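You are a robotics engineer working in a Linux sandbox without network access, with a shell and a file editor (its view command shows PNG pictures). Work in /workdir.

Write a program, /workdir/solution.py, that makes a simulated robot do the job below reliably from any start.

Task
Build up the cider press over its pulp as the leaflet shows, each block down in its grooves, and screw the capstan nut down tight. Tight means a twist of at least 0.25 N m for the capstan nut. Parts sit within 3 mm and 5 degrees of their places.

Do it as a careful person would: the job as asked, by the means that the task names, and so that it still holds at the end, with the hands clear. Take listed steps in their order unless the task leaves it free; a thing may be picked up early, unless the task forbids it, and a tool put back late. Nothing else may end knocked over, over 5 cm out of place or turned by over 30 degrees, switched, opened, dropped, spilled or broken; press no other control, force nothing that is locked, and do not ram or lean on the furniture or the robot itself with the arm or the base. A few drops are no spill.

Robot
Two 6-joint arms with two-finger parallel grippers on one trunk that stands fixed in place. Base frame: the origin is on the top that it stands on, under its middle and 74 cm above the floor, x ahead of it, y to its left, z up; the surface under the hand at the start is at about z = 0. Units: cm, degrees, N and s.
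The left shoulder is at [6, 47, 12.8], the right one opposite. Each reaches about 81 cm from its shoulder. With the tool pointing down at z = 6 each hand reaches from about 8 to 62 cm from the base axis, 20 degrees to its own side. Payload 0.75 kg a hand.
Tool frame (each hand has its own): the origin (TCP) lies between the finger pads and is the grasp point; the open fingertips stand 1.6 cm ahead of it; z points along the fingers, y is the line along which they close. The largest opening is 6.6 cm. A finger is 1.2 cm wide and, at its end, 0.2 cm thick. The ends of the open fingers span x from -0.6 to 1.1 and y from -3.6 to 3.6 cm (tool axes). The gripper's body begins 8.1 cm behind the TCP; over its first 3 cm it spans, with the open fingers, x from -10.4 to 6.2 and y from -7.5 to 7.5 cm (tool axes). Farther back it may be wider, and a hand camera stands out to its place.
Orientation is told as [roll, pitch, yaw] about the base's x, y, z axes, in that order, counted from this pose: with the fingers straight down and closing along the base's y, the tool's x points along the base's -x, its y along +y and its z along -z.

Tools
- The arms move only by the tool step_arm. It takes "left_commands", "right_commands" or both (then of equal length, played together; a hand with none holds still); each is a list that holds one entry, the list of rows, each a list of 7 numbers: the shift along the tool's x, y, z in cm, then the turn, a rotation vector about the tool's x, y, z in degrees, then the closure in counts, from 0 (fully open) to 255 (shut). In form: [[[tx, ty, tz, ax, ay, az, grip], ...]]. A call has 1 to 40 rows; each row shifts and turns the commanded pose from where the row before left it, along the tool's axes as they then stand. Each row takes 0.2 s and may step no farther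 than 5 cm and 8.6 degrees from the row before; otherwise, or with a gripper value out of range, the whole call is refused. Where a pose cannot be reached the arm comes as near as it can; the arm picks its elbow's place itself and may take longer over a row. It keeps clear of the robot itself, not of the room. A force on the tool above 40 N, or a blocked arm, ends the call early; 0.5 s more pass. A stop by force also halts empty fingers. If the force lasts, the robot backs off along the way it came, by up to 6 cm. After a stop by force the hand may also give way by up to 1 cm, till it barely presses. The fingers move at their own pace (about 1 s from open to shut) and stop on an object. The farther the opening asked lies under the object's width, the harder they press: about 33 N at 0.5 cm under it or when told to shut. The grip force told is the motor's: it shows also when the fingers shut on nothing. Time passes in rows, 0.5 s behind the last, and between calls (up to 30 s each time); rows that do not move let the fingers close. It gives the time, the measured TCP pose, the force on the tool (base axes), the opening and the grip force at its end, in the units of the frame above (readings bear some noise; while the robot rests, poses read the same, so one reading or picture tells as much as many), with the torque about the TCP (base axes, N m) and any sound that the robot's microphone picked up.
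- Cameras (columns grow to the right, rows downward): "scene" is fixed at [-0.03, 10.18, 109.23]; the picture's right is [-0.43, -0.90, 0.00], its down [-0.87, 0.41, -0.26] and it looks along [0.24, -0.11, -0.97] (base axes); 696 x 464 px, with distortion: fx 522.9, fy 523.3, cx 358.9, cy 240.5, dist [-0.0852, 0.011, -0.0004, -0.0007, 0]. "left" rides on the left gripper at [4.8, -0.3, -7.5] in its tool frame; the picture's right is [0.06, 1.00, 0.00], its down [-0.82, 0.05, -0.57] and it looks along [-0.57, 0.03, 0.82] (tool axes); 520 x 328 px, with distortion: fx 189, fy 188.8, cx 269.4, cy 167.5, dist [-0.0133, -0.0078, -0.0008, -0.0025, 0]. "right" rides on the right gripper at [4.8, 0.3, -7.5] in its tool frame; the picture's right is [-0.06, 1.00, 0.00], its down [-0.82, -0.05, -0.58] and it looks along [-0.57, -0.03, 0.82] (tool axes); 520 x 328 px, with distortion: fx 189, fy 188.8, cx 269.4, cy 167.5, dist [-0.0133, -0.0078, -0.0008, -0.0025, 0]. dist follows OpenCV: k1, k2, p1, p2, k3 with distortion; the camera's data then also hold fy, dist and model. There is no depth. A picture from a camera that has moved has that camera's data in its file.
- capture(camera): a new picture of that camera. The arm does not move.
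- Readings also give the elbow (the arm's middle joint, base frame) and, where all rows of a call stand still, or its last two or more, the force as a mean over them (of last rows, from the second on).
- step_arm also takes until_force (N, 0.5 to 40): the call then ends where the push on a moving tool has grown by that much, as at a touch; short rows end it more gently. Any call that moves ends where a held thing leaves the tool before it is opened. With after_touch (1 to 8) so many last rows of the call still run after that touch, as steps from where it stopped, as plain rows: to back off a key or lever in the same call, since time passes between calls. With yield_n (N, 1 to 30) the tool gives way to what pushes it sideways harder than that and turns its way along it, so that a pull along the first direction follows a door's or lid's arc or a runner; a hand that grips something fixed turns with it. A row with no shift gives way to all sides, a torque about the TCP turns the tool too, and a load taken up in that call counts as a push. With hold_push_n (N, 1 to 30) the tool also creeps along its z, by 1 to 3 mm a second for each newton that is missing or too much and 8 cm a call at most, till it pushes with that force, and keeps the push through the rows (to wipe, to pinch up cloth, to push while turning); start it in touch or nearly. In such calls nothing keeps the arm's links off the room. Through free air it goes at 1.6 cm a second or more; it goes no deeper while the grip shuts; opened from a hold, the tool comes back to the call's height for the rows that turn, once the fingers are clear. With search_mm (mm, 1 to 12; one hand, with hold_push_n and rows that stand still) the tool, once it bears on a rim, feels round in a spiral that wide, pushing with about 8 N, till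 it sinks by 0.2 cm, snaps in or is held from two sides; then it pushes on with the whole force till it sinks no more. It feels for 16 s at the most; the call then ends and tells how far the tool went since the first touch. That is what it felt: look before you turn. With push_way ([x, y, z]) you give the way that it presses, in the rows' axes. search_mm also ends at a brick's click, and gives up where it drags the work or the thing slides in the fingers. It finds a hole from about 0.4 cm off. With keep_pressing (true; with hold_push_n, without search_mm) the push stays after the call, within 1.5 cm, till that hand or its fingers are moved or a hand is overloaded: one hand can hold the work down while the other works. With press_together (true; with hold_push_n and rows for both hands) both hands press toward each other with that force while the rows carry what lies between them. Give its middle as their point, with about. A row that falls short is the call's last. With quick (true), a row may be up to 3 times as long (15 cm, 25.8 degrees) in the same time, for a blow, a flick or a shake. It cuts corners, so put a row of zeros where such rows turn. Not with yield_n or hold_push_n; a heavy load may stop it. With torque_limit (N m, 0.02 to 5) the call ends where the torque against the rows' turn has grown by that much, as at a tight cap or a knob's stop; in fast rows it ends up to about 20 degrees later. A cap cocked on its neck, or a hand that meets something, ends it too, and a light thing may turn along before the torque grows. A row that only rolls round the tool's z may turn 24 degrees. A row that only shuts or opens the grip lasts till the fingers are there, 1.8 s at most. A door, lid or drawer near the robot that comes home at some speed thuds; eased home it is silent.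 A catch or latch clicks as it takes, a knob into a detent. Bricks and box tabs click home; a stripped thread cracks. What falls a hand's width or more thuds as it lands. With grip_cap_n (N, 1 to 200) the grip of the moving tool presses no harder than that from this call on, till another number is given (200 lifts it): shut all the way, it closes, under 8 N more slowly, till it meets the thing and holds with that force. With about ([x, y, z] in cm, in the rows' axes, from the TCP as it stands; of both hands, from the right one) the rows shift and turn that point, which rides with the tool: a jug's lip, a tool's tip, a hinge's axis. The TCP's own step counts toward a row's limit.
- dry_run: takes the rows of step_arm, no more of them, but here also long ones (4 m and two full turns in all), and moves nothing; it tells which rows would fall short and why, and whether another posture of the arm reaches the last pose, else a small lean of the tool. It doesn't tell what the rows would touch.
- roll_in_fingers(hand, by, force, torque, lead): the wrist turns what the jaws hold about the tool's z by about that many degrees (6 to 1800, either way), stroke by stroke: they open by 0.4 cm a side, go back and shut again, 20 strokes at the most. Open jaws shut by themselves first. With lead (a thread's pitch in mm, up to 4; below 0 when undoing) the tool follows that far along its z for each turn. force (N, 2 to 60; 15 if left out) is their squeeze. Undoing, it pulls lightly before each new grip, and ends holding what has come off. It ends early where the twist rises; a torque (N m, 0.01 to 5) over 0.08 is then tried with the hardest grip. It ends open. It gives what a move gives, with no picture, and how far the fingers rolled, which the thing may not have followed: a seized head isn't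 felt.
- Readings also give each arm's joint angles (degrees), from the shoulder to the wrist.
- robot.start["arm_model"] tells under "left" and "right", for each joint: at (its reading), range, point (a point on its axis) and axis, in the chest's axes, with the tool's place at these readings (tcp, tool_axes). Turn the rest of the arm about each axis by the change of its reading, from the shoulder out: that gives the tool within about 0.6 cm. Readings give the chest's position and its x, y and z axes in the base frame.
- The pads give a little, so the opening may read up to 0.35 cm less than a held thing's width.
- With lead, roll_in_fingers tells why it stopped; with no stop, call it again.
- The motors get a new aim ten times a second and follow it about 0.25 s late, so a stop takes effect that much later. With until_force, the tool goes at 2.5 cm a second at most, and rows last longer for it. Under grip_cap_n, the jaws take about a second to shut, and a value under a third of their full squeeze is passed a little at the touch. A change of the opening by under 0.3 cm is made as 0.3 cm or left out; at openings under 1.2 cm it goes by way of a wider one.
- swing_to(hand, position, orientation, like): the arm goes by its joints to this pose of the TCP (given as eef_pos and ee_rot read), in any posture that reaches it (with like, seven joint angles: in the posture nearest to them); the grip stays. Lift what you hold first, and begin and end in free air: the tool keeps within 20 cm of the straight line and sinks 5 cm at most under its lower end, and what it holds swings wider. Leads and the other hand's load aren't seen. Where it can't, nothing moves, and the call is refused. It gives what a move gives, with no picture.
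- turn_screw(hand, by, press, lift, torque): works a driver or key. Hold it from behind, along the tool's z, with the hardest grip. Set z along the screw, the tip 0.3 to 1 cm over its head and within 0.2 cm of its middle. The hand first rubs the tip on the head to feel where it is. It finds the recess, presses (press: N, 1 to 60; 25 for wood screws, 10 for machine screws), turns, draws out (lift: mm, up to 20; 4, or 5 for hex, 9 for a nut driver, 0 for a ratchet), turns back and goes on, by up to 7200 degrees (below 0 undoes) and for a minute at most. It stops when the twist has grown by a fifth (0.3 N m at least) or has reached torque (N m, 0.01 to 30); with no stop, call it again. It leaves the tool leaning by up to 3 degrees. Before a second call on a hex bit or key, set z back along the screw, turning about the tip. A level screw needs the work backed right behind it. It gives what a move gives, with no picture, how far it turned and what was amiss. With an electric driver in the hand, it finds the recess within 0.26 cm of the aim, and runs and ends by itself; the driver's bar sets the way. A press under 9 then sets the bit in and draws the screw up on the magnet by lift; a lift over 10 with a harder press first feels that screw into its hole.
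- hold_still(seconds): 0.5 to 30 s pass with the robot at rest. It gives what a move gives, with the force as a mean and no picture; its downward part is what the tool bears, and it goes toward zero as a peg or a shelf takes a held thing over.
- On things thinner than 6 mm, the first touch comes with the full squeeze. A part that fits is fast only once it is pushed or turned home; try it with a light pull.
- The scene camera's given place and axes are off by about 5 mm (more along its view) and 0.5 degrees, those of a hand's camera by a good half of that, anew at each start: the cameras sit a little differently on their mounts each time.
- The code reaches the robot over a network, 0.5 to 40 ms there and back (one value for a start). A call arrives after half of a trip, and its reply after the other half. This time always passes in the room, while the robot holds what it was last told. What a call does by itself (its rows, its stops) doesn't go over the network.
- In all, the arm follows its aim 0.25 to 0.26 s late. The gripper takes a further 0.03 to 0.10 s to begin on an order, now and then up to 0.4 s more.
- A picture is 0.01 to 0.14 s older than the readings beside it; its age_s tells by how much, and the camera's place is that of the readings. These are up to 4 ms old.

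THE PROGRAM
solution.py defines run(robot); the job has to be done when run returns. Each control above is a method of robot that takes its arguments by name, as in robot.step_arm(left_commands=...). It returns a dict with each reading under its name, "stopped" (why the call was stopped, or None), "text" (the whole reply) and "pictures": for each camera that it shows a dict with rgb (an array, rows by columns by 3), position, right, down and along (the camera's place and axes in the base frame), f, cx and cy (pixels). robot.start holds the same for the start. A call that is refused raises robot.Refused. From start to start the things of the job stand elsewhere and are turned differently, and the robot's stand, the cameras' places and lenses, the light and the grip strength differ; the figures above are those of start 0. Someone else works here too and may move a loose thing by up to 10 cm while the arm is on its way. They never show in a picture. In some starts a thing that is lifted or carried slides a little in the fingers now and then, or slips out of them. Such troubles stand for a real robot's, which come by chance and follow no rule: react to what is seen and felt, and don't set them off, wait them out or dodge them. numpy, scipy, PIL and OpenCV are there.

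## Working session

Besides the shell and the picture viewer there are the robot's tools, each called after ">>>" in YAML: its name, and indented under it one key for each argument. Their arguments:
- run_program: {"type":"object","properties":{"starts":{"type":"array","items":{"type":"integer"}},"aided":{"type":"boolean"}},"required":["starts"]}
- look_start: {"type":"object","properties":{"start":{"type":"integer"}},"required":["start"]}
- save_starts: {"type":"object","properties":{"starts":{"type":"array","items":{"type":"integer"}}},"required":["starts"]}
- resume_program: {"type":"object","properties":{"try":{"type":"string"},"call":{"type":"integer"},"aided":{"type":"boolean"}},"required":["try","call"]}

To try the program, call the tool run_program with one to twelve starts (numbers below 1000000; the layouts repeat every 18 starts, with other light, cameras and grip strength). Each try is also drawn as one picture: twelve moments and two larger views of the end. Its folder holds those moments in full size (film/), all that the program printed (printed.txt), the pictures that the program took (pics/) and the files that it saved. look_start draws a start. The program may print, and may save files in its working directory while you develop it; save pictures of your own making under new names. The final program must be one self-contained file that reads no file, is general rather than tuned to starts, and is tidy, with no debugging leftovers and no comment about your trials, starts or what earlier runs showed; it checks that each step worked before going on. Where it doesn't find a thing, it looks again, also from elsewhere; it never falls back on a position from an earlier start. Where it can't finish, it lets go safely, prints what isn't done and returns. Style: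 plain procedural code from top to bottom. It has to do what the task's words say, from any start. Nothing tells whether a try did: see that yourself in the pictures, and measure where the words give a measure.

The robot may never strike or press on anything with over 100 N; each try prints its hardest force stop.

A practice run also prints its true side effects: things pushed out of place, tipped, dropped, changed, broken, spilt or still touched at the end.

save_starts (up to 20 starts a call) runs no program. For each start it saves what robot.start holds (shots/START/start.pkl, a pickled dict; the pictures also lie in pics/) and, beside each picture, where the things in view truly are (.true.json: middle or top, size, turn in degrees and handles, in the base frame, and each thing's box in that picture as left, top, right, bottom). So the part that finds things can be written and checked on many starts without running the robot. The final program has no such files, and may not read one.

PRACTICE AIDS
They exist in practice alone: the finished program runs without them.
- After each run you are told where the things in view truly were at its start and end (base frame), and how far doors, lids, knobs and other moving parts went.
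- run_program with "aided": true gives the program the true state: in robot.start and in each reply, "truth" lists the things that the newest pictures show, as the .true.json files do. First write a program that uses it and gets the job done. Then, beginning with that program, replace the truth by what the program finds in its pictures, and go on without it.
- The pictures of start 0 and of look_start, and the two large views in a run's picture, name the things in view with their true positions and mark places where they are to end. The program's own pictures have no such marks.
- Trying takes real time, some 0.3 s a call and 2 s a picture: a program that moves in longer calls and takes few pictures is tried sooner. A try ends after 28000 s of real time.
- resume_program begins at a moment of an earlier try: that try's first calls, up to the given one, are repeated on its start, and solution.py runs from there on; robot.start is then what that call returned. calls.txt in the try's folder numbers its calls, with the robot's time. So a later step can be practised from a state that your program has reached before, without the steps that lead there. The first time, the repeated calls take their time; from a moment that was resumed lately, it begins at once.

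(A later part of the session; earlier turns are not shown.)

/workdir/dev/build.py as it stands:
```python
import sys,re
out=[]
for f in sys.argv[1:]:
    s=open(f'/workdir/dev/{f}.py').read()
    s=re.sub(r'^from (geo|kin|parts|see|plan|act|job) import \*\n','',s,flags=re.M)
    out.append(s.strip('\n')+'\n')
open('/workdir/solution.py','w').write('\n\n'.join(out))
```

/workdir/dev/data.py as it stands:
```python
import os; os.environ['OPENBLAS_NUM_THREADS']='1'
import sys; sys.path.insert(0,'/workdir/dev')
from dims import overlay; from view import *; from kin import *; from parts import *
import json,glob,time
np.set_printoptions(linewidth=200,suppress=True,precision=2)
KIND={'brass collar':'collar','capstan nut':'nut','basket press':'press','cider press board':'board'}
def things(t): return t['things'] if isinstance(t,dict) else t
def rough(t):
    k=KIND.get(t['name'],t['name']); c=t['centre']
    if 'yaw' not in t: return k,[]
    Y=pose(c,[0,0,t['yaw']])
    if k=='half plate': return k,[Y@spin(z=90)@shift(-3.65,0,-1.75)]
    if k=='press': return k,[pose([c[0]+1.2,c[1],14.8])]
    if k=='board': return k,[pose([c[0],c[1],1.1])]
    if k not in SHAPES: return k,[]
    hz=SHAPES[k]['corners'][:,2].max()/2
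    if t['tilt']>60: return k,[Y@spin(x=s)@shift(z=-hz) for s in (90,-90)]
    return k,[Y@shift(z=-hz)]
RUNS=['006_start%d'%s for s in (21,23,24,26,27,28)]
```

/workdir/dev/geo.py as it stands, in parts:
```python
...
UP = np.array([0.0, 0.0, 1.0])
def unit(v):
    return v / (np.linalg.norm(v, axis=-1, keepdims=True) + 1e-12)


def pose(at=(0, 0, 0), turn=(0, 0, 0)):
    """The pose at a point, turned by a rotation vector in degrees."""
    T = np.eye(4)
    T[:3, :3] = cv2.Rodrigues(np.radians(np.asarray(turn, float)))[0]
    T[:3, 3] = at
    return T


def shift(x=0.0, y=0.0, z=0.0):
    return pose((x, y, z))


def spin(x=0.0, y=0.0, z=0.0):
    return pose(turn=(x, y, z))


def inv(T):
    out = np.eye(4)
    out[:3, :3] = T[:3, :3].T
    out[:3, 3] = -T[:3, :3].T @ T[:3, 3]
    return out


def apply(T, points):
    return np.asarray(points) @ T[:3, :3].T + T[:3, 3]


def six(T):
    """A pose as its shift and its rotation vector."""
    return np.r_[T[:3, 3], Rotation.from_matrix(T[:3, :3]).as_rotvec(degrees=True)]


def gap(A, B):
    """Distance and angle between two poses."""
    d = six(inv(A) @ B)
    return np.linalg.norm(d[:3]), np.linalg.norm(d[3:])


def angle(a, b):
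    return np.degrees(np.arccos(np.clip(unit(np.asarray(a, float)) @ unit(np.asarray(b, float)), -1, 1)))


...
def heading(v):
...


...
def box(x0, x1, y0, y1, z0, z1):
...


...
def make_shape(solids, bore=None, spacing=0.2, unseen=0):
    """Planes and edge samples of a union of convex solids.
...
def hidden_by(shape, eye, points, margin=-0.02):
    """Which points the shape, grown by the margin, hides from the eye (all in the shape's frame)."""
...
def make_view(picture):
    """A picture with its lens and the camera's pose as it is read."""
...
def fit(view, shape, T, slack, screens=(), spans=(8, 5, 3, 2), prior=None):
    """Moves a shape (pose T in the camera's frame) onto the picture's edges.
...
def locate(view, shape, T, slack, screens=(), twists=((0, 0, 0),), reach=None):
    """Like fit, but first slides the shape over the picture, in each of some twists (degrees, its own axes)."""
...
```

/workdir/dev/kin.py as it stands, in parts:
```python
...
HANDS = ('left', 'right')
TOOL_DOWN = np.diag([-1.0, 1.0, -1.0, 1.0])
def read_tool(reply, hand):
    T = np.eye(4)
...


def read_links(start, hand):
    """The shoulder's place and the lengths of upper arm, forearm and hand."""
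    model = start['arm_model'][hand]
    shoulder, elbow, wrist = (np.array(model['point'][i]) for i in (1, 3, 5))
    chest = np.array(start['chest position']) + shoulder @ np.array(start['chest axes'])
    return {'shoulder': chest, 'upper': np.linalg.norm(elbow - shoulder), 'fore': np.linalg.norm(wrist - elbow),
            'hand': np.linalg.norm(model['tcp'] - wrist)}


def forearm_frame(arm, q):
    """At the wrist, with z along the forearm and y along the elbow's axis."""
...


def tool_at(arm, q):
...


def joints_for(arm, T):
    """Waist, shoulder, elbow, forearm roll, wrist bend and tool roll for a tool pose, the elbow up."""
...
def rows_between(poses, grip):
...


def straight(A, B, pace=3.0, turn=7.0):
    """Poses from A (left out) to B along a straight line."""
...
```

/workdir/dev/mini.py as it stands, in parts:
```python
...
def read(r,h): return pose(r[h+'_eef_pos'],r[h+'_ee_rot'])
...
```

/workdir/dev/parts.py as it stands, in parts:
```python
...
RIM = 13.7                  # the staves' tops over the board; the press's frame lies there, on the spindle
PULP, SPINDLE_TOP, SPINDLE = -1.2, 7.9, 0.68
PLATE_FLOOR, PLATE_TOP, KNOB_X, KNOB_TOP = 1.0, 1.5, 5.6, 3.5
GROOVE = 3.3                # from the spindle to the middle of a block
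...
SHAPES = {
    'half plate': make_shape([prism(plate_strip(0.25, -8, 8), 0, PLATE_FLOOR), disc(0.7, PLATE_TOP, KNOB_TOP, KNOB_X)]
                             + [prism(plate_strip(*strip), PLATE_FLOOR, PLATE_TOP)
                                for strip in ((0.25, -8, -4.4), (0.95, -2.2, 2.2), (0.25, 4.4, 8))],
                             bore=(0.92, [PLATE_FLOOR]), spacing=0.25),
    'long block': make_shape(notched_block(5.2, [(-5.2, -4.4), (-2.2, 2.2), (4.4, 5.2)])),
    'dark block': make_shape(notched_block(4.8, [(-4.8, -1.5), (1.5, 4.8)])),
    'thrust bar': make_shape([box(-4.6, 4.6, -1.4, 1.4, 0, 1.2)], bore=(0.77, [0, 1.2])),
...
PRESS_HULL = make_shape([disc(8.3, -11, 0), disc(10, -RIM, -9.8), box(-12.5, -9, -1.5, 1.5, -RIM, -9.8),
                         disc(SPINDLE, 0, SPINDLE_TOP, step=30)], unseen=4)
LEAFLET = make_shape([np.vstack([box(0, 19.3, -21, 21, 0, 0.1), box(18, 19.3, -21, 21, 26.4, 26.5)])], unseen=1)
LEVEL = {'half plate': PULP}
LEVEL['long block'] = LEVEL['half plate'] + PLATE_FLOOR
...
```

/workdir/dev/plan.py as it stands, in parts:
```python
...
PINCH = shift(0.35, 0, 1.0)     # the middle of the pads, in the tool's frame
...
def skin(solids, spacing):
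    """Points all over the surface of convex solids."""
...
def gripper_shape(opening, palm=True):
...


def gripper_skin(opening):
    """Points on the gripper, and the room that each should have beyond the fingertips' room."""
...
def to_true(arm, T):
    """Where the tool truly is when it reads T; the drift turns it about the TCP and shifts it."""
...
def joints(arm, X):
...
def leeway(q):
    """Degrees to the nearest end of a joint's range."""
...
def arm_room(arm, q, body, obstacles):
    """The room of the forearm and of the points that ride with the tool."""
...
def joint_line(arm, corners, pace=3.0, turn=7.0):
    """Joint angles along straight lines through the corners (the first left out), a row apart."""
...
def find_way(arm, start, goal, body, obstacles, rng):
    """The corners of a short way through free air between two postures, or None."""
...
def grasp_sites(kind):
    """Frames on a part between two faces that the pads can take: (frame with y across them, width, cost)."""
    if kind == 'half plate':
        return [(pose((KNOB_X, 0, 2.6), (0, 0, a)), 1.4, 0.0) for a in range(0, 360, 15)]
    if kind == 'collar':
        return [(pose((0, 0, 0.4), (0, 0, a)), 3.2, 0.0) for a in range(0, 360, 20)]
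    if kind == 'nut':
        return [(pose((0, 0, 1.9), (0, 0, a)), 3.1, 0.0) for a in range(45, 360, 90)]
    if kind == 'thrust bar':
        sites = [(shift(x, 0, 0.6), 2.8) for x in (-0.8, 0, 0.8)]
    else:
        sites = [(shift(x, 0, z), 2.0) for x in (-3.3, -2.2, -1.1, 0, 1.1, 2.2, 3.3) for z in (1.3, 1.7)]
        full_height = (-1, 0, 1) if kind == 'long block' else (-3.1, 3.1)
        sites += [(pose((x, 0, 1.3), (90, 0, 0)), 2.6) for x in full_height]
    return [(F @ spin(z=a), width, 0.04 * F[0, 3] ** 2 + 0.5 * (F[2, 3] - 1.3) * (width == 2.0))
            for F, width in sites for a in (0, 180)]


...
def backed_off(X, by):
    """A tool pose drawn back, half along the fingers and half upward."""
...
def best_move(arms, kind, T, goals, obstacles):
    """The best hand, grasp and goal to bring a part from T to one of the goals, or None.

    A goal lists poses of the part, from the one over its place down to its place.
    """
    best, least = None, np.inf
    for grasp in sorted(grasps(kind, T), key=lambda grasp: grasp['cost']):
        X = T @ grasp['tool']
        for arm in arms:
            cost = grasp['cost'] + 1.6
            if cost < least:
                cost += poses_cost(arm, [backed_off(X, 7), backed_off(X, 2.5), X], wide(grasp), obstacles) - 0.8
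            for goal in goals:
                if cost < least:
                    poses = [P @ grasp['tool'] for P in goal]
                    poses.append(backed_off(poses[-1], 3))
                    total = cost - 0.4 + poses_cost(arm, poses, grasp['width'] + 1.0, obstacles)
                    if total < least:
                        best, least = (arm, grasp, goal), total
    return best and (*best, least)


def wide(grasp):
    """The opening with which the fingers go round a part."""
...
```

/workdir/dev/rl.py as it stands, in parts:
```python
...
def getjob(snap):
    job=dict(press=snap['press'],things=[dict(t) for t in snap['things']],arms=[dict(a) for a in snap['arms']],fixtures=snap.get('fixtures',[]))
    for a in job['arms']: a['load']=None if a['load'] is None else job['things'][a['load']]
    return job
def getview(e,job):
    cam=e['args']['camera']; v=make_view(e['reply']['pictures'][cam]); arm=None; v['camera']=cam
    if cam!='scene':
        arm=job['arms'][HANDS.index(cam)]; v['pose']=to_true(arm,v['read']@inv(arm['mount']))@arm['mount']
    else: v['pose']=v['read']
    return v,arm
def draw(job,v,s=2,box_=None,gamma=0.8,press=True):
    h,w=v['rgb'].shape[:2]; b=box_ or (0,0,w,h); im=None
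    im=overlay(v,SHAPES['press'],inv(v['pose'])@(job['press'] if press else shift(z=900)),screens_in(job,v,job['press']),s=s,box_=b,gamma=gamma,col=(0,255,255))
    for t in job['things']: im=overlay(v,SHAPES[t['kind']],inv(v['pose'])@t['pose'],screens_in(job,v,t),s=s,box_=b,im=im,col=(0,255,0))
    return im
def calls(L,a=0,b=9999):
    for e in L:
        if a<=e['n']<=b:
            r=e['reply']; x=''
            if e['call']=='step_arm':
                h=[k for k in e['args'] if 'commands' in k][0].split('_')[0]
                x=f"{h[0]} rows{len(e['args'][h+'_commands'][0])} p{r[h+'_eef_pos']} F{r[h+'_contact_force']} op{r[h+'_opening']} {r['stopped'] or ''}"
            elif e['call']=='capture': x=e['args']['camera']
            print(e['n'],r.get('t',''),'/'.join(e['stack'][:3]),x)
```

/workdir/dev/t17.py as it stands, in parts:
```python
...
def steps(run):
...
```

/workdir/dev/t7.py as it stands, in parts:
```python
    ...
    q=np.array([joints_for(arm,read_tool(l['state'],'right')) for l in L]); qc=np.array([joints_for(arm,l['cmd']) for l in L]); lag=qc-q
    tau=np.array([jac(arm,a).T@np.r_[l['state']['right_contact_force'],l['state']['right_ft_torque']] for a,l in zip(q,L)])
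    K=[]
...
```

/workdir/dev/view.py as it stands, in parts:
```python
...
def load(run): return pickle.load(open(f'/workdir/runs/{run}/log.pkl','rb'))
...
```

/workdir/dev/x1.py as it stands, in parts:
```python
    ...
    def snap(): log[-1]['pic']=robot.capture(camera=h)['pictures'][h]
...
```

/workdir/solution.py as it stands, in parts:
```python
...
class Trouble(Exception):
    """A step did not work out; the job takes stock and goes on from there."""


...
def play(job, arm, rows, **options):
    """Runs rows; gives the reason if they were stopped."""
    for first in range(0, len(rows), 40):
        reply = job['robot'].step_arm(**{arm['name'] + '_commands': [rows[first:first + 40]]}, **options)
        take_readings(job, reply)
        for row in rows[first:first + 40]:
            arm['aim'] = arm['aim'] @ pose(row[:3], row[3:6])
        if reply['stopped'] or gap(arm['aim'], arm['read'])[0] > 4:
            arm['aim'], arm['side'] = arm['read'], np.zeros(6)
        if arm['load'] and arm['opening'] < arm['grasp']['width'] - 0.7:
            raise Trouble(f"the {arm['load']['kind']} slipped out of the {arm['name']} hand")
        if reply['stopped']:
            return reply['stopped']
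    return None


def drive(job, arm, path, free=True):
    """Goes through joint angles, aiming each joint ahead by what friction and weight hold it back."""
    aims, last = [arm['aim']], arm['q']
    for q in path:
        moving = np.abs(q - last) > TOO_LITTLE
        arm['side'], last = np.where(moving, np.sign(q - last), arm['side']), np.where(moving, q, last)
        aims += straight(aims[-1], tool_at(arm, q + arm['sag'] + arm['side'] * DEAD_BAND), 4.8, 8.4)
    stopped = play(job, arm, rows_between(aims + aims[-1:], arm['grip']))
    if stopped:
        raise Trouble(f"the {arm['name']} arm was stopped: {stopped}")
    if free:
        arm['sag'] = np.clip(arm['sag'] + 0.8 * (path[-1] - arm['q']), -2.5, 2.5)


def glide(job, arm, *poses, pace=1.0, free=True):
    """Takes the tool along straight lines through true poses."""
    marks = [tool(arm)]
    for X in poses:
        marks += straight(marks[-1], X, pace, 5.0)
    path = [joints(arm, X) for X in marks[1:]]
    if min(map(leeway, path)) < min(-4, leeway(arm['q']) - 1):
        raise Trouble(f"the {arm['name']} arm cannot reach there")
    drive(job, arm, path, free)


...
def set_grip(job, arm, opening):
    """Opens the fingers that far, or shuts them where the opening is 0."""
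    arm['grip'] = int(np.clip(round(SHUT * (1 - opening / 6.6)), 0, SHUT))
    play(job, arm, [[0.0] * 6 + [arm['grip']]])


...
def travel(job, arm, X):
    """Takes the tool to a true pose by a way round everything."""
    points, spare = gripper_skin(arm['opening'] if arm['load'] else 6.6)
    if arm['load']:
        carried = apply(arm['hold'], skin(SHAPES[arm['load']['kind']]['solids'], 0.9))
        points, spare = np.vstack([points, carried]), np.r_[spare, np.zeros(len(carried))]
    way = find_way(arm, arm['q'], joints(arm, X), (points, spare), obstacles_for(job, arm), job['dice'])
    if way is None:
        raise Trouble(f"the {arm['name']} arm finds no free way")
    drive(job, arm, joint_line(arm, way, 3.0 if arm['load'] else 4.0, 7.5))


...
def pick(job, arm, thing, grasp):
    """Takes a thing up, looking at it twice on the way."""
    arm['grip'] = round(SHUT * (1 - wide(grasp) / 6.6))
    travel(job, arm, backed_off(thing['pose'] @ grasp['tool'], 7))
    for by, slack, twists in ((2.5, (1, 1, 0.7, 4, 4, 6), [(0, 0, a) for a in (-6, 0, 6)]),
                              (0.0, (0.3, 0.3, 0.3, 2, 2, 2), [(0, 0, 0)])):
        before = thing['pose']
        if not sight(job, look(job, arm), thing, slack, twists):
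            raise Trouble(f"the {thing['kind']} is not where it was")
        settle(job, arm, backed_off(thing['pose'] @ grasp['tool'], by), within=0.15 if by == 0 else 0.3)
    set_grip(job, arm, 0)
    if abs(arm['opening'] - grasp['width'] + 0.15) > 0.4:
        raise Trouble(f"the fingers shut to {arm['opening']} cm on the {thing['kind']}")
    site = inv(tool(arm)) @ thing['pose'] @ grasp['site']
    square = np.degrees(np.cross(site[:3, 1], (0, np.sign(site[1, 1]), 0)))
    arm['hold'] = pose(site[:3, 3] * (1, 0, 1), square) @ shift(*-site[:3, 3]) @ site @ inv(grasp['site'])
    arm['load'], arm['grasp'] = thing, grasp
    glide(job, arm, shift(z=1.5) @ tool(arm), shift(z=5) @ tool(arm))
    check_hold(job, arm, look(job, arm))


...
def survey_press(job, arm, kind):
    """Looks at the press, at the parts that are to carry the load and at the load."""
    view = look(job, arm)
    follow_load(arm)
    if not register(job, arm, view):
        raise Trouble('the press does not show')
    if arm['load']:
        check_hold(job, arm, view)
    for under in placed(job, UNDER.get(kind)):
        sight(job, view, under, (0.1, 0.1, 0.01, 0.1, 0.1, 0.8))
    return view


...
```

```bash
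cd /workdir/dev; python3 - <<'E'
s=open('parts.py').read()
s=s.replace("PLATE_FLOOR, PLATE_TOP, KNOB_X, KNOB_TOP = 1.0, 1.5, 5.6, 3.5","PLATE_FLOOR, PLATE_TOP, KNOB_X, KNOB_TOP = 1.3, 1.8, 5.6, 3.5")
s=s.replace("LEVEL = {'half plate': PULP}","LEVEL = {'half plate': -1.08}")
open('parts.py','w').write(s)
s=open('plan.py').read()
s=s.replace("(KNOB_X, 0, 2.6)","(KNOB_X, 0, 2.85)").replace("grasp['width'] + 1.0","grasp['width'] + 1.3").replace("for z in (1.3, 1.7)]","for z in (1.4, 1.8)]").replace("0.5 * (F[2, 3] - 1.3)","0.5 * (F[2, 3] - 1.4)")
open('plan.py','w').write(s)
s=open('geo.py').read()
s+='''

def carried_over(T):
    """Turns a small move of a frame into the move that it gives the pose T in it, in T's own axes."""
    A = np.kron(np.eye(2), T[:3, :3].T)
    A[:3, 3:] = T[:3, :3].T @ np.radians(np.cross(np.eye(3), T[:3, 3])).T
    return A


def reconcile(poses, slacks, sightings):
    """The poses of cameras and things that agree best with all sightings (camera, thing, pose, information)."""
    best = list(poses)
    for _ in range(3):
        H = np.diag(1 / np.concatenate(slacks) ** 2)
        pull = H @ np.concatenate([six(inv(now) @ T) for now, T in zip(best, poses)])
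        for camera, thing, T, info in sightings:
            now = inv(best[camera]) @ best[thing]
            J = np.zeros((6, len(pull)))
            J[:, 6 * thing:6 * thing + 6], J[:, 6 * camera:6 * camera + 6] = np.eye(6), -carried_over(now)
            H, pull = H + J.T @ info @ J, pull + J.T @ info @ six(inv(now) @ T)
        best = [T @ pose(move[:3], move[3:]) for T, move in zip(best, np.linalg.solve(H, pull).reshape(-1, 6))]
    return best
'''
open('geo.py','w').write(s)
E
cat > act.py <<'E'
from plan import *

# ---------------------------------------------------------------- moving the arms

DEAD_BAND = np.array([0.15, 0.85, 0.45, 0.2, 0.3, 0.22])    # degrees by which friction holds each joint back
TOO_LITTLE = np.array([0.05, 0.1, 0.1, 0.1, 0.1, 0.2])      # degrees that are not worth moving a joint for
FOREARM = make_shape([box(-4, 4, -4, 4, -33, 3)], unseen=1)
SHUT = 255


class Trouble(Exception):
    """A step did not work out; the job takes stock and goes on from there."""


def make_arm(start, hand):
    arm = dict(read_links(start, hand), name=hand, drift=np.eye(4), sag=np.array([0, -0.45, 0, 0, 0, 0.0]),
               grip=0, load=None, aim=read_tool(start, hand), known=False)
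    arm['mount'] = inv(arm['aim']) @ make_view(start['pictures'][hand])['read']
    return arm


def take_readings(job, reply):
    for arm in job['arms']:
        arm['read'] = read_tool(reply, arm['name'])
        arm['q'] = joints_for(arm, arm['read'])
        arm['opening'] = reply[arm['name'] + '_opening']
        arm['torque'] = np.array(reply[arm['name'] + '_ft_torque'])
        if arm['load']:
            arm['load']['pose'] = tool(arm) @ arm['hold']


def tool(arm):
    return to_true(arm, arm['read'])


def other(job, arm):
    return job['arms'][arm is job['arms'][0]]


def play(job, arm, rows, **options):
    """Runs rows; gives the reason if they were stopped."""
    for first in range(0, len(rows), 40):
        reply = job['robot'].step_arm(**{arm['name'] + '_commands': [rows[first:first + 40]]}, **options)
        take_readings(job, reply)
        for row in rows[first:first + 40]:
            arm['aim'] = arm['aim'] @ pose(row[:3], row[3:6])
        if reply['stopped'] or gap(arm['aim'], arm['read'])[0] > 4:
            arm['aim'] = arm['read']
        if arm['load'] and arm['opening'] < arm['grasp']['width'] - 0.7:
            raise Trouble(f"the {arm['load']['kind']} slipped out of the {arm['name']} hand")
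        if reply['stopped']:
            return reply['stopped']
    return None


def drive(job, arm, path, free=True):
    """Goes through joint angles, aiming each joint ahead by what friction and weight hold it back."""
    aims, last, side = [arm['aim']], arm['q'], np.zeros(6)
    for q in path:
        moving = np.abs(q - last) > TOO_LITTLE
        side, last = np.where(moving, np.sign(q - last), side), np.where(moving, q, last)
        aims += straight(aims[-1], tool_at(arm, q + arm['sag'] + side * DEAD_BAND), 4.8, 8.4)
    stopped = play(job, arm, rows_between(aims + aims[-1:], arm['grip']))
    if stopped:
        raise Trouble(f"the {arm['name']} arm was stopped: {stopped}")
    if free:
        arm['sag'] = np.clip(arm['sag'] + 0.45 * (path[-1] - arm['q']), -2, 2)


def glide(job, arm, *poses, pace=1.0, free=True):
    """Takes the tool along straight lines through true poses."""
    marks = [tool(arm)]
    for X in poses:
        marks += straight(marks[-1], X, pace, 5.0)
    path = [joints(arm, X) for X in marks[1:]]
    if min(map(leeway, path)) < min(-4, leeway(arm['q']) - 1):
        raise Trouble(f"the {arm['name']} arm cannot reach there")
    drive(job, arm, path, free)


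def joint_effects(arm, frame):
    """How a frame that rides with the tool moves for one degree of each joint, in its own axes."""
    now = tool_at(arm, arm['q']) @ frame
    return np.array([six(inv(now) @ tool_at(arm, arm['q'] + step) @ frame) for step in np.eye(6)]).T


def line_up(job, arm, frame, P, within, free=True):
    """Brings a frame that rides with the tool to P, within so much along and about its axes.

    Small misses are made up with the shoulder and the wrist alone, since those slip in the finest steps.
    """
    within, light = np.array(within), [1, 3, 4, 5]
    for _ in range(9):
        miss = six(inv(tool(arm) @ frame) @ P) / within
        if np.abs(miss).max() < 1:
            break
        effects = joint_effects(arm, frame)[:, light] / within[:, None]
        step = np.zeros(6)
        step[light] = np.linalg.lstsq(effects, miss, rcond=None)[0]
        if np.abs(effects @ step[light] - miss).max() > 0.8 or np.abs(step).max() > 2.5:
            glide(job, arm, P @ inv(frame), pace=0.8, free=free)
        else:
            step[1] *= abs(miss[2]) > 0.7
            drive(job, arm, [arm['q'] + step], free)


def heave(job, arm, by):
    """Raises or lowers the tool with the shoulder alone, which leaves it lined up."""
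    step = np.array([0, 1.0, 0, 0, 0, 0])
    step *= by / ((tool_at(arm, arm['q'] + step) - tool_at(arm, arm['q'])) @ PINCH)[2, 3]
    count = int(np.ceil(abs(by) / 0.4))
    drive(job, arm, [arm['q'] + step * k / count for k in range(1, count + 1)], free=False)


def counts_for(opening):
    return int(np.clip(round(SHUT * (1 - opening / 6.6)), 0, SHUT))


def set_grip(job, arm, opening):
    """Opens the fingers that far, or shuts them where the opening is 0."""
    arm['grip'] = counts_for(opening)
    play(job, arm, [[0.0] * 6 + [arm['grip']]])


def obstacles_for(job, *without):
    return job['fixtures'] + [(SHAPES[thing['kind']], thing['pose']) for thing in job['things']
                              if not any(thing is one for one in without)]


def arm_solids(arm, q, opening):
    return [(gripper_shape(opening), to_true(arm, tool_at(arm, q))), (FOREARM, forearm_frame(arm, q))]


def travel(job, arm, X):
    """Takes the tool to a true pose by a way round everything."""
    points, spare = gripper_skin(arm['opening'] if arm['load'] else max(arm['opening'], 6.6 * (1 - arm['grip'] / SHUT)))
    if arm['load']:
        carried = apply(arm['hold'], skin(SHAPES[arm['load']['kind']]['solids'], 0.9))
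        points, spare = np.vstack([points, carried]), np.r_[spare, np.zeros(len(carried))]
    partner = other(job, arm)
    obstacles = obstacles_for(job, arm['load']) + arm_solids(partner, partner['q'], partner['opening'])
    way = find_way(arm, arm['q'], joints(arm, X), (points, spare), obstacles, job['dice'])
    if way is None:
        raise Trouble(f"the {arm['name']} arm finds no free way")
    drive(job, arm, joint_line(arm, way, 3.0 if arm['load'] else 4.0, 7.5))


# ---------------------------------------------------------------- looking with the hands' cameras


def look(job, arm):
    view = make_view(job['robot'].capture(camera=arm['name'])['pictures'][arm['name']])
    arm['mount'] = inv(arm['read']) @ view['read']
    return dict(view, camera=arm['name'], pose=tool(arm) @ arm['mount'])


def screens_in(job, view, thing):
    """What may hide a thing's edges from a camera: (shape, pose in its frame, margin)."""
    screens = [(gripper_shape(arm['opening'] + 0.2, arm['name'] != view['camera']), tool(arm), 0.2) for arm in job['arms']]
    screens += [(SHAPES[one['kind']], one['pose'], -0.02 if one['placed'] else 0.05)
                for one in [job['press']] + job['things'] if one is not thing]
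    return [(shape, inv(view['pose']) @ T, margin) for shape, T, margin in screens]


def sighting(job, view, thing, slack, twists=None):
    """A thing's pose in a camera's frame, the share of its edges that showed, their number and the information."""
    case = view, SHAPES[thing['kind']], inv(view['pose']) @ thing['pose'], np.array(slack), screens_in(job, view, thing)
    return fit(*case, spans=(3, 2, 2)) if twists is None else locate(*case, twists)


def sight(job, view, thing, slack, twists=((0, 0, 0),), least=0.4):
    """Measures a thing's pose anew in one picture; tells whether it showed."""
    T, share = sighting(job, view, thing, slack, twists)[:2]
    if share > least:
        thing['pose'] = view['pose'] @ T
    return share > least


def trusted(T, info):
    """The information of a sighting, less what errors common to all its edges take away."""
    away = T[:3, :3].T @ T[:3, 3]
    floor = np.diag([0.015, 0.015, 0.015, 0.12, 0.12, 0.12]) ** 2
    floor[:3, :3] += np.outer(away, away) * 0.004 ** 2
    return np.linalg.solve(np.eye(6) + info @ floor, info)


def survey(job, arms, loose=None, rough=False):
    """Looks at the press with the hands' cameras; learns their drifts and where the parts on and over it are.

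    loose is a part that is held or was just let go. Gives the greatest share of its edges that a picture showed.
    """
    views = [look(job, arm) for arm in arms]
    things = [job['press']] + [thing for thing in job['things'] if thing['placed'] or thing is loose]
    poses = [view['pose'] for view in views] + [thing['pose'] for thing in things]
    spread = [np.array([1, 1, 1, 3, 3, 3]) * (1.5 if not arm['known'] else 0.6 if rough else 0.25) for arm in arms]
    slacks = spread + [[1e-3] * 6] + [[0.5, 0.5, 0.5, 4, 4, 4] if thing is loose else [0.08, 0.08, 0.02, 0.15, 0.15, 0.6]
                                      for thing in things[1:]]
    corners = [(x, y, z) for x in (-3, 3) for y in (-3, 3) for z in (-3, 3)]
    holder = next((arm for arm in arms if loose and arm['load'] is loose), None)
    for searching in (True, False):
        sightings, shares = [], np.zeros((len(views), len(things)))
        for i, (arm, view) in enumerate(zip(arms, views)):
            for k, thing in enumerate(things):
                if searching and k and thing is not loose:
                    continue
                slack = spread[i] if k == 0 else slacks[len(views) + k] if searching else [0.2, 0.2, 0.2, 1.5, 1.5, 1.5]
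                twists = None if not searching else corners if k == 0 and not arm['known'] else [(0, 0, 0)]
                T, shares[i, k], count, info = sighting(job, view, thing, slack, twists)
                if shares[i, k] > 0.33 and count > (150 if searching and k == 0 else 20):
                    sightings.append((i, len(views) + k, T, trusted(T, info)))
        if holder:
            sightings.append((arms.index(holder), len(views) + [one is loose for one in things].index(True),
                              inv(holder['mount']) @ holder['hold'], np.diag(1 / np.square(slacks[-1]))))
        best = reconcile(poses, slacks, sightings)
        for thing, T in zip(things[1:], best[len(views) + 1:]):
            thing['pose'] = T
        for arm, view, T in zip(arms, views, best):
            view['pose'], true = T, T @ inv(arm['mount'])
            arm['drift'] = true @ inv(arm['read'])
            arm['drift'][:3, 3] = true[:3, 3] - arm['read'][:3, 3]
    if shares[:, 0].max() < 0.33:
        raise Trouble('the press does not show')
    for arm, share in zip(arms, shares[:, 0]):
        arm['known'] |= share > 0.33
    if holder:
        holder['hold'] = inv(tool(holder)) @ loose['pose']
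    return max((shares[:, k].max() for k, thing in enumerate(things) if thing is loose), default=0)


def watch_poses(job, arm):
    """Where a hand can look at the top of the press from its own side, and how far from it."""
    side = np.sign(arm['shoulder'][1])
    for away in (23, 26, 29, 33):
        for around in (65, 80, 95, 110, 125):
            for height in (28, 38):
                line = job['press']['pose'] @ shift(z=2.5) @ spin(z=(around - 180) * side) @ spin(y=height - 90)
                yield line @ shift(z=away) @ spin(y=20) @ TOOL_DOWN @ shift(*-arm['mount'][:3, 3]), away


def take_post(job, arm, work=(), part=None):
    """Sends a free hand to watch the press, clear of the other's tool poses and with the part (kind, pose) in view."""
    partner = other(job, arm)
    postures = [partner['q']] + [joints(partner, X) for X in work]
    obstacles = obstacles_for(job) + [solid for q in postures for solid in arm_solids(partner, q, 5)]
    choices = []
    for X, away in watch_poses(job, arm):
        q, eye = joints(arm, X), (X @ arm['mount'])[:3, 3]
        if leeway(q) > 0 and arm_room(arm, q, gripper_skin(6.6), obstacles) > 1.8:
            cost = away / 10 + 0.3 * (gap(tool(arm), X)[0] > 1.5)
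            if part:
                points = apply(inv(work[-1]) @ part[1], SHAPES[part[0]]['points'][::5])
                cost += 3 * hidden_by(gripper_shape(2), apply(inv(work[-1]), eye), points, 0.3).mean()
                cost += abs(unit(eye - part[1][:3, 3]) @ unit((work[-1] @ partner['mount'] - part[1])[:3, 3]))
            choices.append((cost, X))
    if not choices:
        raise Trouble(f"the {arm['name']} hand has no room to watch the press")
    X = min(choices, key=lambda choice: choice[0])[1]
    if gap(tool(arm), X)[0] > 1.5:
        arm['grip'] = 0
        travel(job, arm, X)
        survey(job, [arm], rough=True)


# ---------------------------------------------------------------- picking up and putting in place


def pick(job, arm, thing, grasp):
    """Takes a thing up from over it, looking at it twice on the way."""
    for by, slack, twists in ((2.5, (1, 1, 0.7, 4, 4, 6), [(0, 0, a) for a in (-6, 0, 6)]),
                              (0.0, (0.3, 0.3, 0.3, 2, 2, 2), [(0, 0, 0)])):
        if not sight(job, look(job, arm), thing, slack, twists):
            raise Trouble(f"the {thing['kind']} is not where it was")
        within = np.array([0.15, 0.15, 0.2, 1.5, 2, 1.5]) * (1 + by / 2)
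        line_up(job, arm, PINCH, backed_off(thing['pose'] @ grasp['tool'], by) @ PINCH, within)
    set_grip(job, arm, 0)
    if abs(arm['opening'] - grasp['width'] + 0.15) > 0.4:
        raise Trouble(f"the fingers shut to {arm['opening']} cm on the {thing['kind']}")
    site = inv(tool(arm)) @ thing['pose'] @ grasp['site']
    square = np.degrees(np.cross(site[:3, 1], (0, np.sign(site[1, 1]), 0)))
    arm['hold'] = pose(site[:3, 3] * (1, 0, 1), square) @ shift(*-site[:3, 3]) @ site @ inv(grasp['site'])
    arm['load'], arm['grasp'], thing['placed'] = thing, grasp, False
    glide(job, arm, shift(z=1.5) @ tool(arm), shift(z=5) @ tool(arm))
    if sight(job, look(job, arm), thing, (0.35, 0.25, 0.35, 2.5, 3.5, 2.5), least=0.3):
        arm['hold'] = inv(tool(arm)) @ thing['pose']


def placed(job, kind):
    return [thing for thing in job['things'] if thing['placed'] and thing['kind'] == kind]


UNDER = {'long block': 'half plate', 'dark block': 'long block', 'thrust bar': 'dark block'}


def seat(job, kind, side):
    """Where a part belongs, given how the parts under it lie."""
    level = job['press']['pose'] @ shift(z=LEVEL[kind])
    if kind not in UNDER:
        return level @ spin(z=90 - 90 * side)
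    outward = {'long block': (0, side, 0), 'dark block': (side, 0, 0), 'thrust bar': (0, 0, 0)}[kind]
    ends = []
    for under in placed(job, UNDER[kind]):
        T = inv(level) @ under['pose']
        slot = GROOVE * np.round(outward @ T[:3, :3]) + (2.8 * (kind == 'long block'), 0, 0)
        ends.append(apply(T, slot) * (1, 1, 0))
    along = unit(ends[0] - ends[1])
    middle = (ends[0] - along * (ends[0] @ along)) * (kind != 'thrust bar')
    return level @ pose(middle, (0, 0, heading(along)))


def goals_for(job, kind, side):
    """The ways down into a part's place: its pose over the press, then pairs of poses before and after it enters."""
    top = SPINDLE_TOP - LEVEL[kind]
    heights = {'half plate': [3.5, 1.6, 0], 'long block': [3.5, 1.0, 0], 'dark block': [2.7, 1.05, 0],
               'thrust bar': [top + 1.8, top + 0.5, top - 0.8, 1.05, 0],
               'collar': [top + 1.8, top + 0.5, top - 0.7, 0.9, 0.25], 'nut': [top + 1.8, top + 0.5, top - 0.2]}[kind]
    outward = [1.2 * (kind == 'half plate')] + [0] * 4
    turns = {'half plate': [0], 'collar': range(0, 360, 30), 'nut': range(0, 360, 15)}.get(kind, [0, 180])
    S = seat(job, kind, side)
    return [[S @ spin(z=a) @ shift(x, 0, z) for x, z in zip(outward, heights)] for a in turns]


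# how closely a part is lined up over its place, along and about its own axes
WITHIN = {'half plate': (0.08, 0.06, 0.25, 1.3, 1.3, 0.5), 'long block': (0.08, 0.05, 0.22, 1.5, 1.2, 0.4),
          'dark block': (0.08, 0.05, 0.22, 1.5, 1.2, 0.5), 'thrust bar': (0.07, 0.07, 0.25, 1.5, 1.5, 0.6),
          'collar': (0.06, 0.06, 0.25, 2, 2, 8), 'nut': (0.06, 0.06, 0.25, 1.2, 1.2, 8)}


def misfit(thing, P):
    """How far a part lies beside P, and how far its highest corner stands over its place there."""
    T, corners = inv(P) @ thing['pose'], SHAPES[thing['kind']]['corners']
    return np.abs(T[:2, 3]).max(), (apply(T, corners) - corners)[:, 2].max()


def insert(job, arm, side, goal):
    """Brings the load over its place, lines it up by sight and lowers it, trying again where it lands on an edge."""
    thing, both = arm['load'], [arm, other(job, arm)]
    kind = thing['kind']
    travel(job, arm, goal[0] @ inv(arm['hold']))
    survey(job, both, thing, rough=True)
    for stage in range(1, len(goal), 2):
        threaded = stage > 1
        within = WITHIN[kind] + np.array([0.15, 0.15, 0, 0, 0, 0]) * threaded
        for attempt in range(9):
            goal = min(goals_for(job, kind, side), key=lambda one: gap(one[-1], goal[-1])[1])
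            line_up(job, arm, arm['hold'], goal[stage], within, not threaded)
            if attempt == 0:
                survey(job, both, thing)
                line_up(job, arm, arm['hold'], goal[stage], within, not threaded)
            heave(job, arm, (goal[stage + 1] - thing['pose'])[2, 3] - 0.15)
            survey(job, both, thing)
            beside, over = misfit(thing, goal[stage + 1])
            print('   ', kind, stage, attempt, 'beside %.2f over %.2f' % (beside, over))
            if over < 0.3 and beside < 0.18:
                break
            heave(job, arm, max(0.5, (goal[stage] - thing['pose'])[2, 3]))
        else:
            raise Trouble(f'the {kind} does not go in')
    return goal[-1]


def let_go(job, arm):
    """Opens the fingers round the load and draws them back."""
    arm['load'] = None
    set_grip(job, arm, arm['grasp']['width'] + 1.3)
    glide(job, arm, backed_off(tool(arm), 4.5))
E
cat > harness.py <<'E'
import pickle, time, traceback
LOG=[]
def rough_pose(t):
    k={'brass collar':'collar','capstan nut':'nut','basket press':'press','cider press board':'board'}.get(t['name'],t['name'])
    if 'yaw' not in t: return k,None
    c=t['centre']; Y=pose(c,[0,0,t['yaw']])
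    if k=='half plate': return k,Y@spin(z=90)@shift(-3.65,0,-1.75)
    if k=='press': return k,pose([c[0]+1.2,c[1],14.8])
    if k not in LEVEL: return k,None
    hz=SHAPES[k]['high'][2]/2
    return k,(Y@spin(x=90) if t['tilt']>60 else Y)@shift(z=-hz)
def tlist(t): return [] if t is None else t['things'] if isinstance(t,dict) else t
def snapshot(job):
    return dict(press=job['press'] and dict(job['press']),fixtures=job['fixtures'],things=[dict(t) for t in job['things']],arms=[{k:(v if k!='load' else (None if v is None else ([t is v for t in job['things']]+[True]).index(True))) for k,v in a.items()} for a in job['arms']])
class Spy:
    def __init__(s,robot): s.r=robot; s.start=robot.start; s.Refused=robot.Refused; s.n=0; s.job=None; s.truth=[]; s.t=0
    def __getattr__(s,name):
        def call(**k):
            r=getattr(s.r,name)(**k); s.n+=1
            if r.get('truth') is not None and name=='capture': s.truth=tlist(r['truth'])
            s.t=r.get('t',s.t)
            st=[f.name for f in traceback.extract_stack()[:-1]]; st=st[len(st)-st[::-1].index('run'):] if 'run' in st else st
            LOG.append(dict(n=s.n,call=name,args=k,stack=st,reply=r,job=snapshot(s.job) if s.job else None))
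            return r
        return call
def true_job(robot):
    job={'robot':robot,'arms':[make_arm(robot.start,h) for h in HANDS],'dice':np.random.default_rng(0),'things':[],'fixtures':[],'press':None}
    robot.job=job; take_readings(job,robot.start)
    T={(t['name'],tuple(t['centre'])):t for t in tlist(robot.start['truth'])}
    P=[rough_pose(t)[1] for t in T.values() if t['name']=='basket press'][0]; job['press']=dict(kind='press',pose=P,placed=True)
    job['fixtures']=[(PRESS_HULL,P),(SHAPES['board'],shift(z=-RIM)@P)]+[(LEAFLET,pose([*t['centre'][:2],0],[0,0,t['yaw']+90])@shift(-9.65)) for t in T.values() if 'leaflet' in t['name']]
    job['things']=[dict(kind=rough_pose(t)[0],pose=rough_pose(t)[1],placed=False) for t in T.values() if rough_pose(t)[0] in LEVEL]
    return job
def true_of(robot,thing):
    return min([t for t in robot.truth if rough_pose(t)[0]==thing['kind']],key=lambda t:np.linalg.norm(rough_pose(t)[1][:3,3]-thing['pose'][:3,3]),default=None)
E
cat > x2.py <<'E'
def run(robot):
    robot=Spy(robot); job=true_job(robot)
    try:
        L,R=job['arms']
        travel(job,L,shift(0,12,0)@tool(L))
        for a in (R,L): take_post(job,a)
        for kind in list(LEVEL)[:5]:
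            for side,thing in zip((1,-1),[t for t in job['things'] if t['kind']==kind]):
                for again in range(2):
                    arm,grasp,goal,c=best_move(job['arms'],kind,thing['pose'],goals_for(job,kind,side),obstacles_for(job,thing))
                    arm['grip']=counts_for(wide(grasp)); X=thing['pose']@grasp['tool']
                    if gap(tool(other(job,arm)),X)[0]<25: take_post(job,other(job,arm),[backed_off(X,7),X])
                    travel(job,arm,backed_off(X,7))
                    take_post(job,other(job,arm),[X]+[P@grasp['tool'] for P in (goal[0],goal[-1])],(kind,goal[-1]))
                    try: pick(job,arm,thing,grasp); break
                    except Trouble as e:
                        print(e); robot.capture(camera='scene'); thing['pose']=rough_pose(true_of(robot,thing))[1]
                n=robot.n
                S=insert(job,arm,side,goal); let_go(job,arm); survey(job,[arm,other(job,arm)],thing)
                P=inv(job['press']['pose'])@thing['pose']; t=true_of(robot,thing)
                print(n,'t%.0f'%robot.t,kind,side,P[:3,3].round(2),'%.1f %.1f'%(heading(P[:3,0]),angle(P[:3,2],UP)),'true',t and ((rough_pose(t)[1]-job['press']['pose'])[:3,3].round(2).tolist(),t['yaw'],t['tilt']))
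                thing['placed']=True; thing['pose']=job['press']['pose']@pose([*P[:2,3],LEVEL[kind]],[0,0,heading(P[:3,0])])
    except Exception: print(traceback.format_exc()[-400:])
    robot.hold_still(seconds=0.5)
    pickle.dump(LOG,open('log.pkl','wb'))
E
python3 - <<'E'
s=open('/workdir/dev/rl.py').read()
s=s.replace("job=dict(press=snap['press'],","job=dict(press=snap['press'] if not isinstance(snap['press'],np.ndarray) else dict(kind='press',pose=snap['press'],placed=True),")
s=s.replace("(job['press'] if press else","(job['press']['pose'] if press else")
s=s.replace("v['pose']=to_true(arm,v['read']@inv(arm['mount']))@arm['mount']","arm['mount']=inv(arm['read'])@v['read']; v['pose']=tool(arm)@arm['mount']")
s+='''
class Replay:
    def __init__(s,entries): s.e=list(entries)
    def capture(s,camera):
        e=s.e.pop(0); assert e['args']['camera']==camera; return e['reply']
'''
open('/workdir/dev/rl.py','w').write(s)
E
cat > t21.py <<'E'
from rl import *
L=load('009_start0')
for i in [i for i,e in enumerate(L) if 'after' in e][:12:2]:
    job=getjob(L[i]['job']); job['robot']=Replay(L[i:i+2])
    for a in job['arms']: a['known']=True
    A,B=job['arms']; th=A['load']; t0=time.time(); sh=survey(job,[A,B],th,rough=True)
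    if th is None: continue
    t=min([rough_pose(t)[1] for t in things(L[i+1]['reply']['truth']) if t['name']=='half plate'],key=lambda T:gap(T,th['pose'])[0])
    print(L[i]['n'],'%.2f %.1fs'%(sh,time.time()-t0),th['pose'][:3,3],(th['pose']-t)[:3,3],six(inv(t)@th['pose'])[3:])
# planner with posts
job=getjob(L[-1]['job']); P=job['press']['pose']; job['fixtures']=[(PRESS_HULL,P),(SHAPES['board'],shift(z=-RIM)@P)]; job['dice']=np.random.default_rng(0)
for t in job['things'][:2]: t['pose'][2,3]=14.8-1.08
def fake_drive(job,arm,path,free=True): arm['q']=path[-1]; arm['read']=tool_at(arm,path[-1]); print('   way',arm['name'],len(path))
act.drive=fake_drive; act.survey=lambda *a,**k:0
for kind in list(LEVEL)[1:]:
    for side,thing in zip((1,-1),[t for t in job['things'] if t['kind']==kind]):
        t0=time.time(); arm,grasp,goal,c=best_move(job['arms'],kind,thing['pose'],goals_for(job,kind,side),obstacles_for(job,thing)); X=thing['pose']@grasp['tool']; t1=time.time()
        arm['opening']=wide(grasp); arm['grip']=counts_for(wide(grasp)); travel(job,arm,backed_off(X,7)); o=other(job,arm)
        take_post(job,o,[X]+[P@grasp['tool'] for P in (goal[0],goal[-1])],(kind,goal[-1]))
        fake_drive(job,arm,[joints(arm,shift(z=5)@X)]); arm['load']=thing; arm['hold']=inv(grasp['tool']); arm['opening']=grasp['width']; travel(job,arm,goal[0]@grasp['tool']); arm['load']=None
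        thing['pose']=goal[-1]; thing['placed']=True; Y=goal[-1]@grasp['tool']; fake_drive(job,arm,[joints(arm,backed_off(Y,4.5))])
        print(kind,side,'c%.1f'%c,(Y@PINCH-P)[:3,3],Y[:3,2],'cam',(Y@arm['mount']-P)[:3,3],'watch',(tool(o)@o['mount']-P)[:3,3],'%.1f %.1f'%(t1-t0,time.time()-t1))
E
python3 t21.py | grep -v "way.* 1$"
```

```text
18 0.22 2.7s [26.28 12.32  9.66] [-9.27 11.66 -6.39] [ 5.75  1.19 42.21]
30 0.61 2.0s [33.91  0.41 15.06] [-0.04  0.01  0.01] [-0.59  1.15 -0.1 ]
42 0.64 2.3s [33.83  0.53 15.09] [-0.02 -0.01  0.04] [-0.26  0.69 -0.65]
67 0.50 1.7s [33.99 -0.1  16.17] [-0.26 -0.56  1.42] [-4.73  1.13  1.53]
79 0.69 1.6s [33.99  0.37 15.31] [ 0.04 -0.23  0.36] [-0.83  1.37  0.49]
   way right 9
   way left 5
   way right 28
long block 1 c3.5 [-2.25  3.23  2.02] [ 0.61  0.01 -0.79] cam [-10.91   3.34   6.08] watch [ 9.7  20.81 14.71] 5.2 6.6
   way right 28
   way left 12
   way right 13
long block -1 c2.5 [-2.15 -3.37  2.02] [ 0.38  0.01 -0.92] cam [-1.33 -3.6  11.55] watch [-11.65  16.64  13.3 ] 4.8 3.1
   way left 12
   way right 27Traceback (most recent call last):
  File "/workdir/dev/t21.py", line 20, in <module>
    fake_drive(job,arm,[joints(arm,shift(z=5)@X)]); arm['load']=thing; arm['hold']=inv(grasp['tool']); arm['opening']=grasp['width']; travel(job,arm,goal[0]@grasp['tool']); arm['load']=None
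                                                                                                                                      ~~~~~~^^^^^^^^^^^^^^^^^^^^^^^^^^^^^^^
  File "/workdir/dev/act.py", line 144, in travel
    raise Trouble(f"the {arm['name']} arm finds no free way")
act.Trouble: the left arm finds no free way
```

```bash
cd /workdir/dev; python3 - <<'E'
s=open('act.py').read()
s=s.replace("things = [job['press']] + [thing for thing in job['things'] if thing['placed'] or thing is loose]","things = [job['press']] + [thing for thing in job['things'] if thing['placed'] and thing is not loose] + [loose] * bool(loose)")
s=s.replace("""len(views) + [one is loose for one in things].index(True),
                              inv(holder['mount'])""","""len(poses) - 1, inv(holder['mount'])""")
s=s.replace("return max((shares[:, k].max() for k, thing in enumerate(things) if thing is loose), default=0)","return shares[:, -1].max()")
open('act.py','w').write(s)
s=open('plan.py').read()
s=s.replace("cost = grasp['cost'] + 1.6\n","cost = grasp['cost'] + 0.8 + 0.15 * max(0, -T[1, 3] * np.sign(arm['shoulder'][1]))\n").replace("wide(grasp), obstacles) - 0.8","wide(grasp), obstacles) - 0.4")
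open('plan.py','w').write(s)
s=open('t21.py').read()
s=s.replace("th=A['load']; t0","th=A['load']\n    if th: A['hold']=A['hold']@shift(z=-.28); th['pose']=tool(A)@A['hold']\n    for t in job['things']: t['pose']=t['pose']@shift(z=-.28*t['placed'])\n    t0")
open('t21.py','w').write(s)
E
python3 t21.py | grep -v "  way"
```

```text
18 0.59 2.0s [35.5   0.66 16.1 ] [-0.05 -0.01  0.05] [0.87 0.86 0.6 ]
30 0.60 2.6s [33.9   0.4  15.05] [-0.05  0.   -0.  ] [-0.66  1.01 -0.04]
42 0.64 2.1s [33.83  0.53 15.08] [-0.02 -0.    0.03] [-0.27  0.7  -0.63]
67 0.71 1.7s [34.21  0.38 15.  ] [-0.04 -0.08  0.25] [-0.2   1.66  0.12]
79 0.69 1.9s [33.97  0.6  15.07] [0.02 0.   0.12] [-0.82  1.26  0.44]
long block 1 c3.1 [-2.25  3.23  2.02] [ 0.61  0.01 -0.79] cam [-10.91   3.34   6.08] watch [ 9.7  20.81 14.71] 5.8 5.4
long block -1 c2.1 [-2.15 -3.37  2.02] [ 0.38  0.01 -0.92] cam [-1.33 -3.6  11.55] watch [-11.65  16.64  13.3 ] 4.0 4.0
dark block 1 c3.0 [ 3.35 -3.25  4.02] [-0.    0.26 -0.97] cam [ 3.55 -1.19 13.36] watch [-11.65  16.64  13.3 ] 5.5 5.7
dark block -1 c2.0 [-3.25 -3.35  4.02] [-0.    0.13 -0.99] cam [-3.06 -0.08 13.01] watch [-11.65  16.64  13.3 ] 3.7 2.9
thrust bar 1 c2.3 [0.8  0.01 4.82] [ 0.5   0.01 -0.87] cam [ 0.27  0.21 14.39] watch [  3.53 -20.    13.3 ] 1.4 1.3
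collar 1 c2.1 [0.   0.   6.07] [ 0.49  0.09 -0.87] cam [-0.38 -0.31 15.63] watch [ 8.58 18.41 13.3 ] 15.0 1.6
nut 1 c1.3 [ 0.  -0.   9.6] [ 0.    0.5  -0.87] cam [ 0.24 -0.43 19.16] watch [ 8.58 18.41 13.3 ] 1.6 0.9
```

```bash
cd /workdir/dev
python3 build.py geo kin parts plan act harness x2
```

```text
(no output)
```

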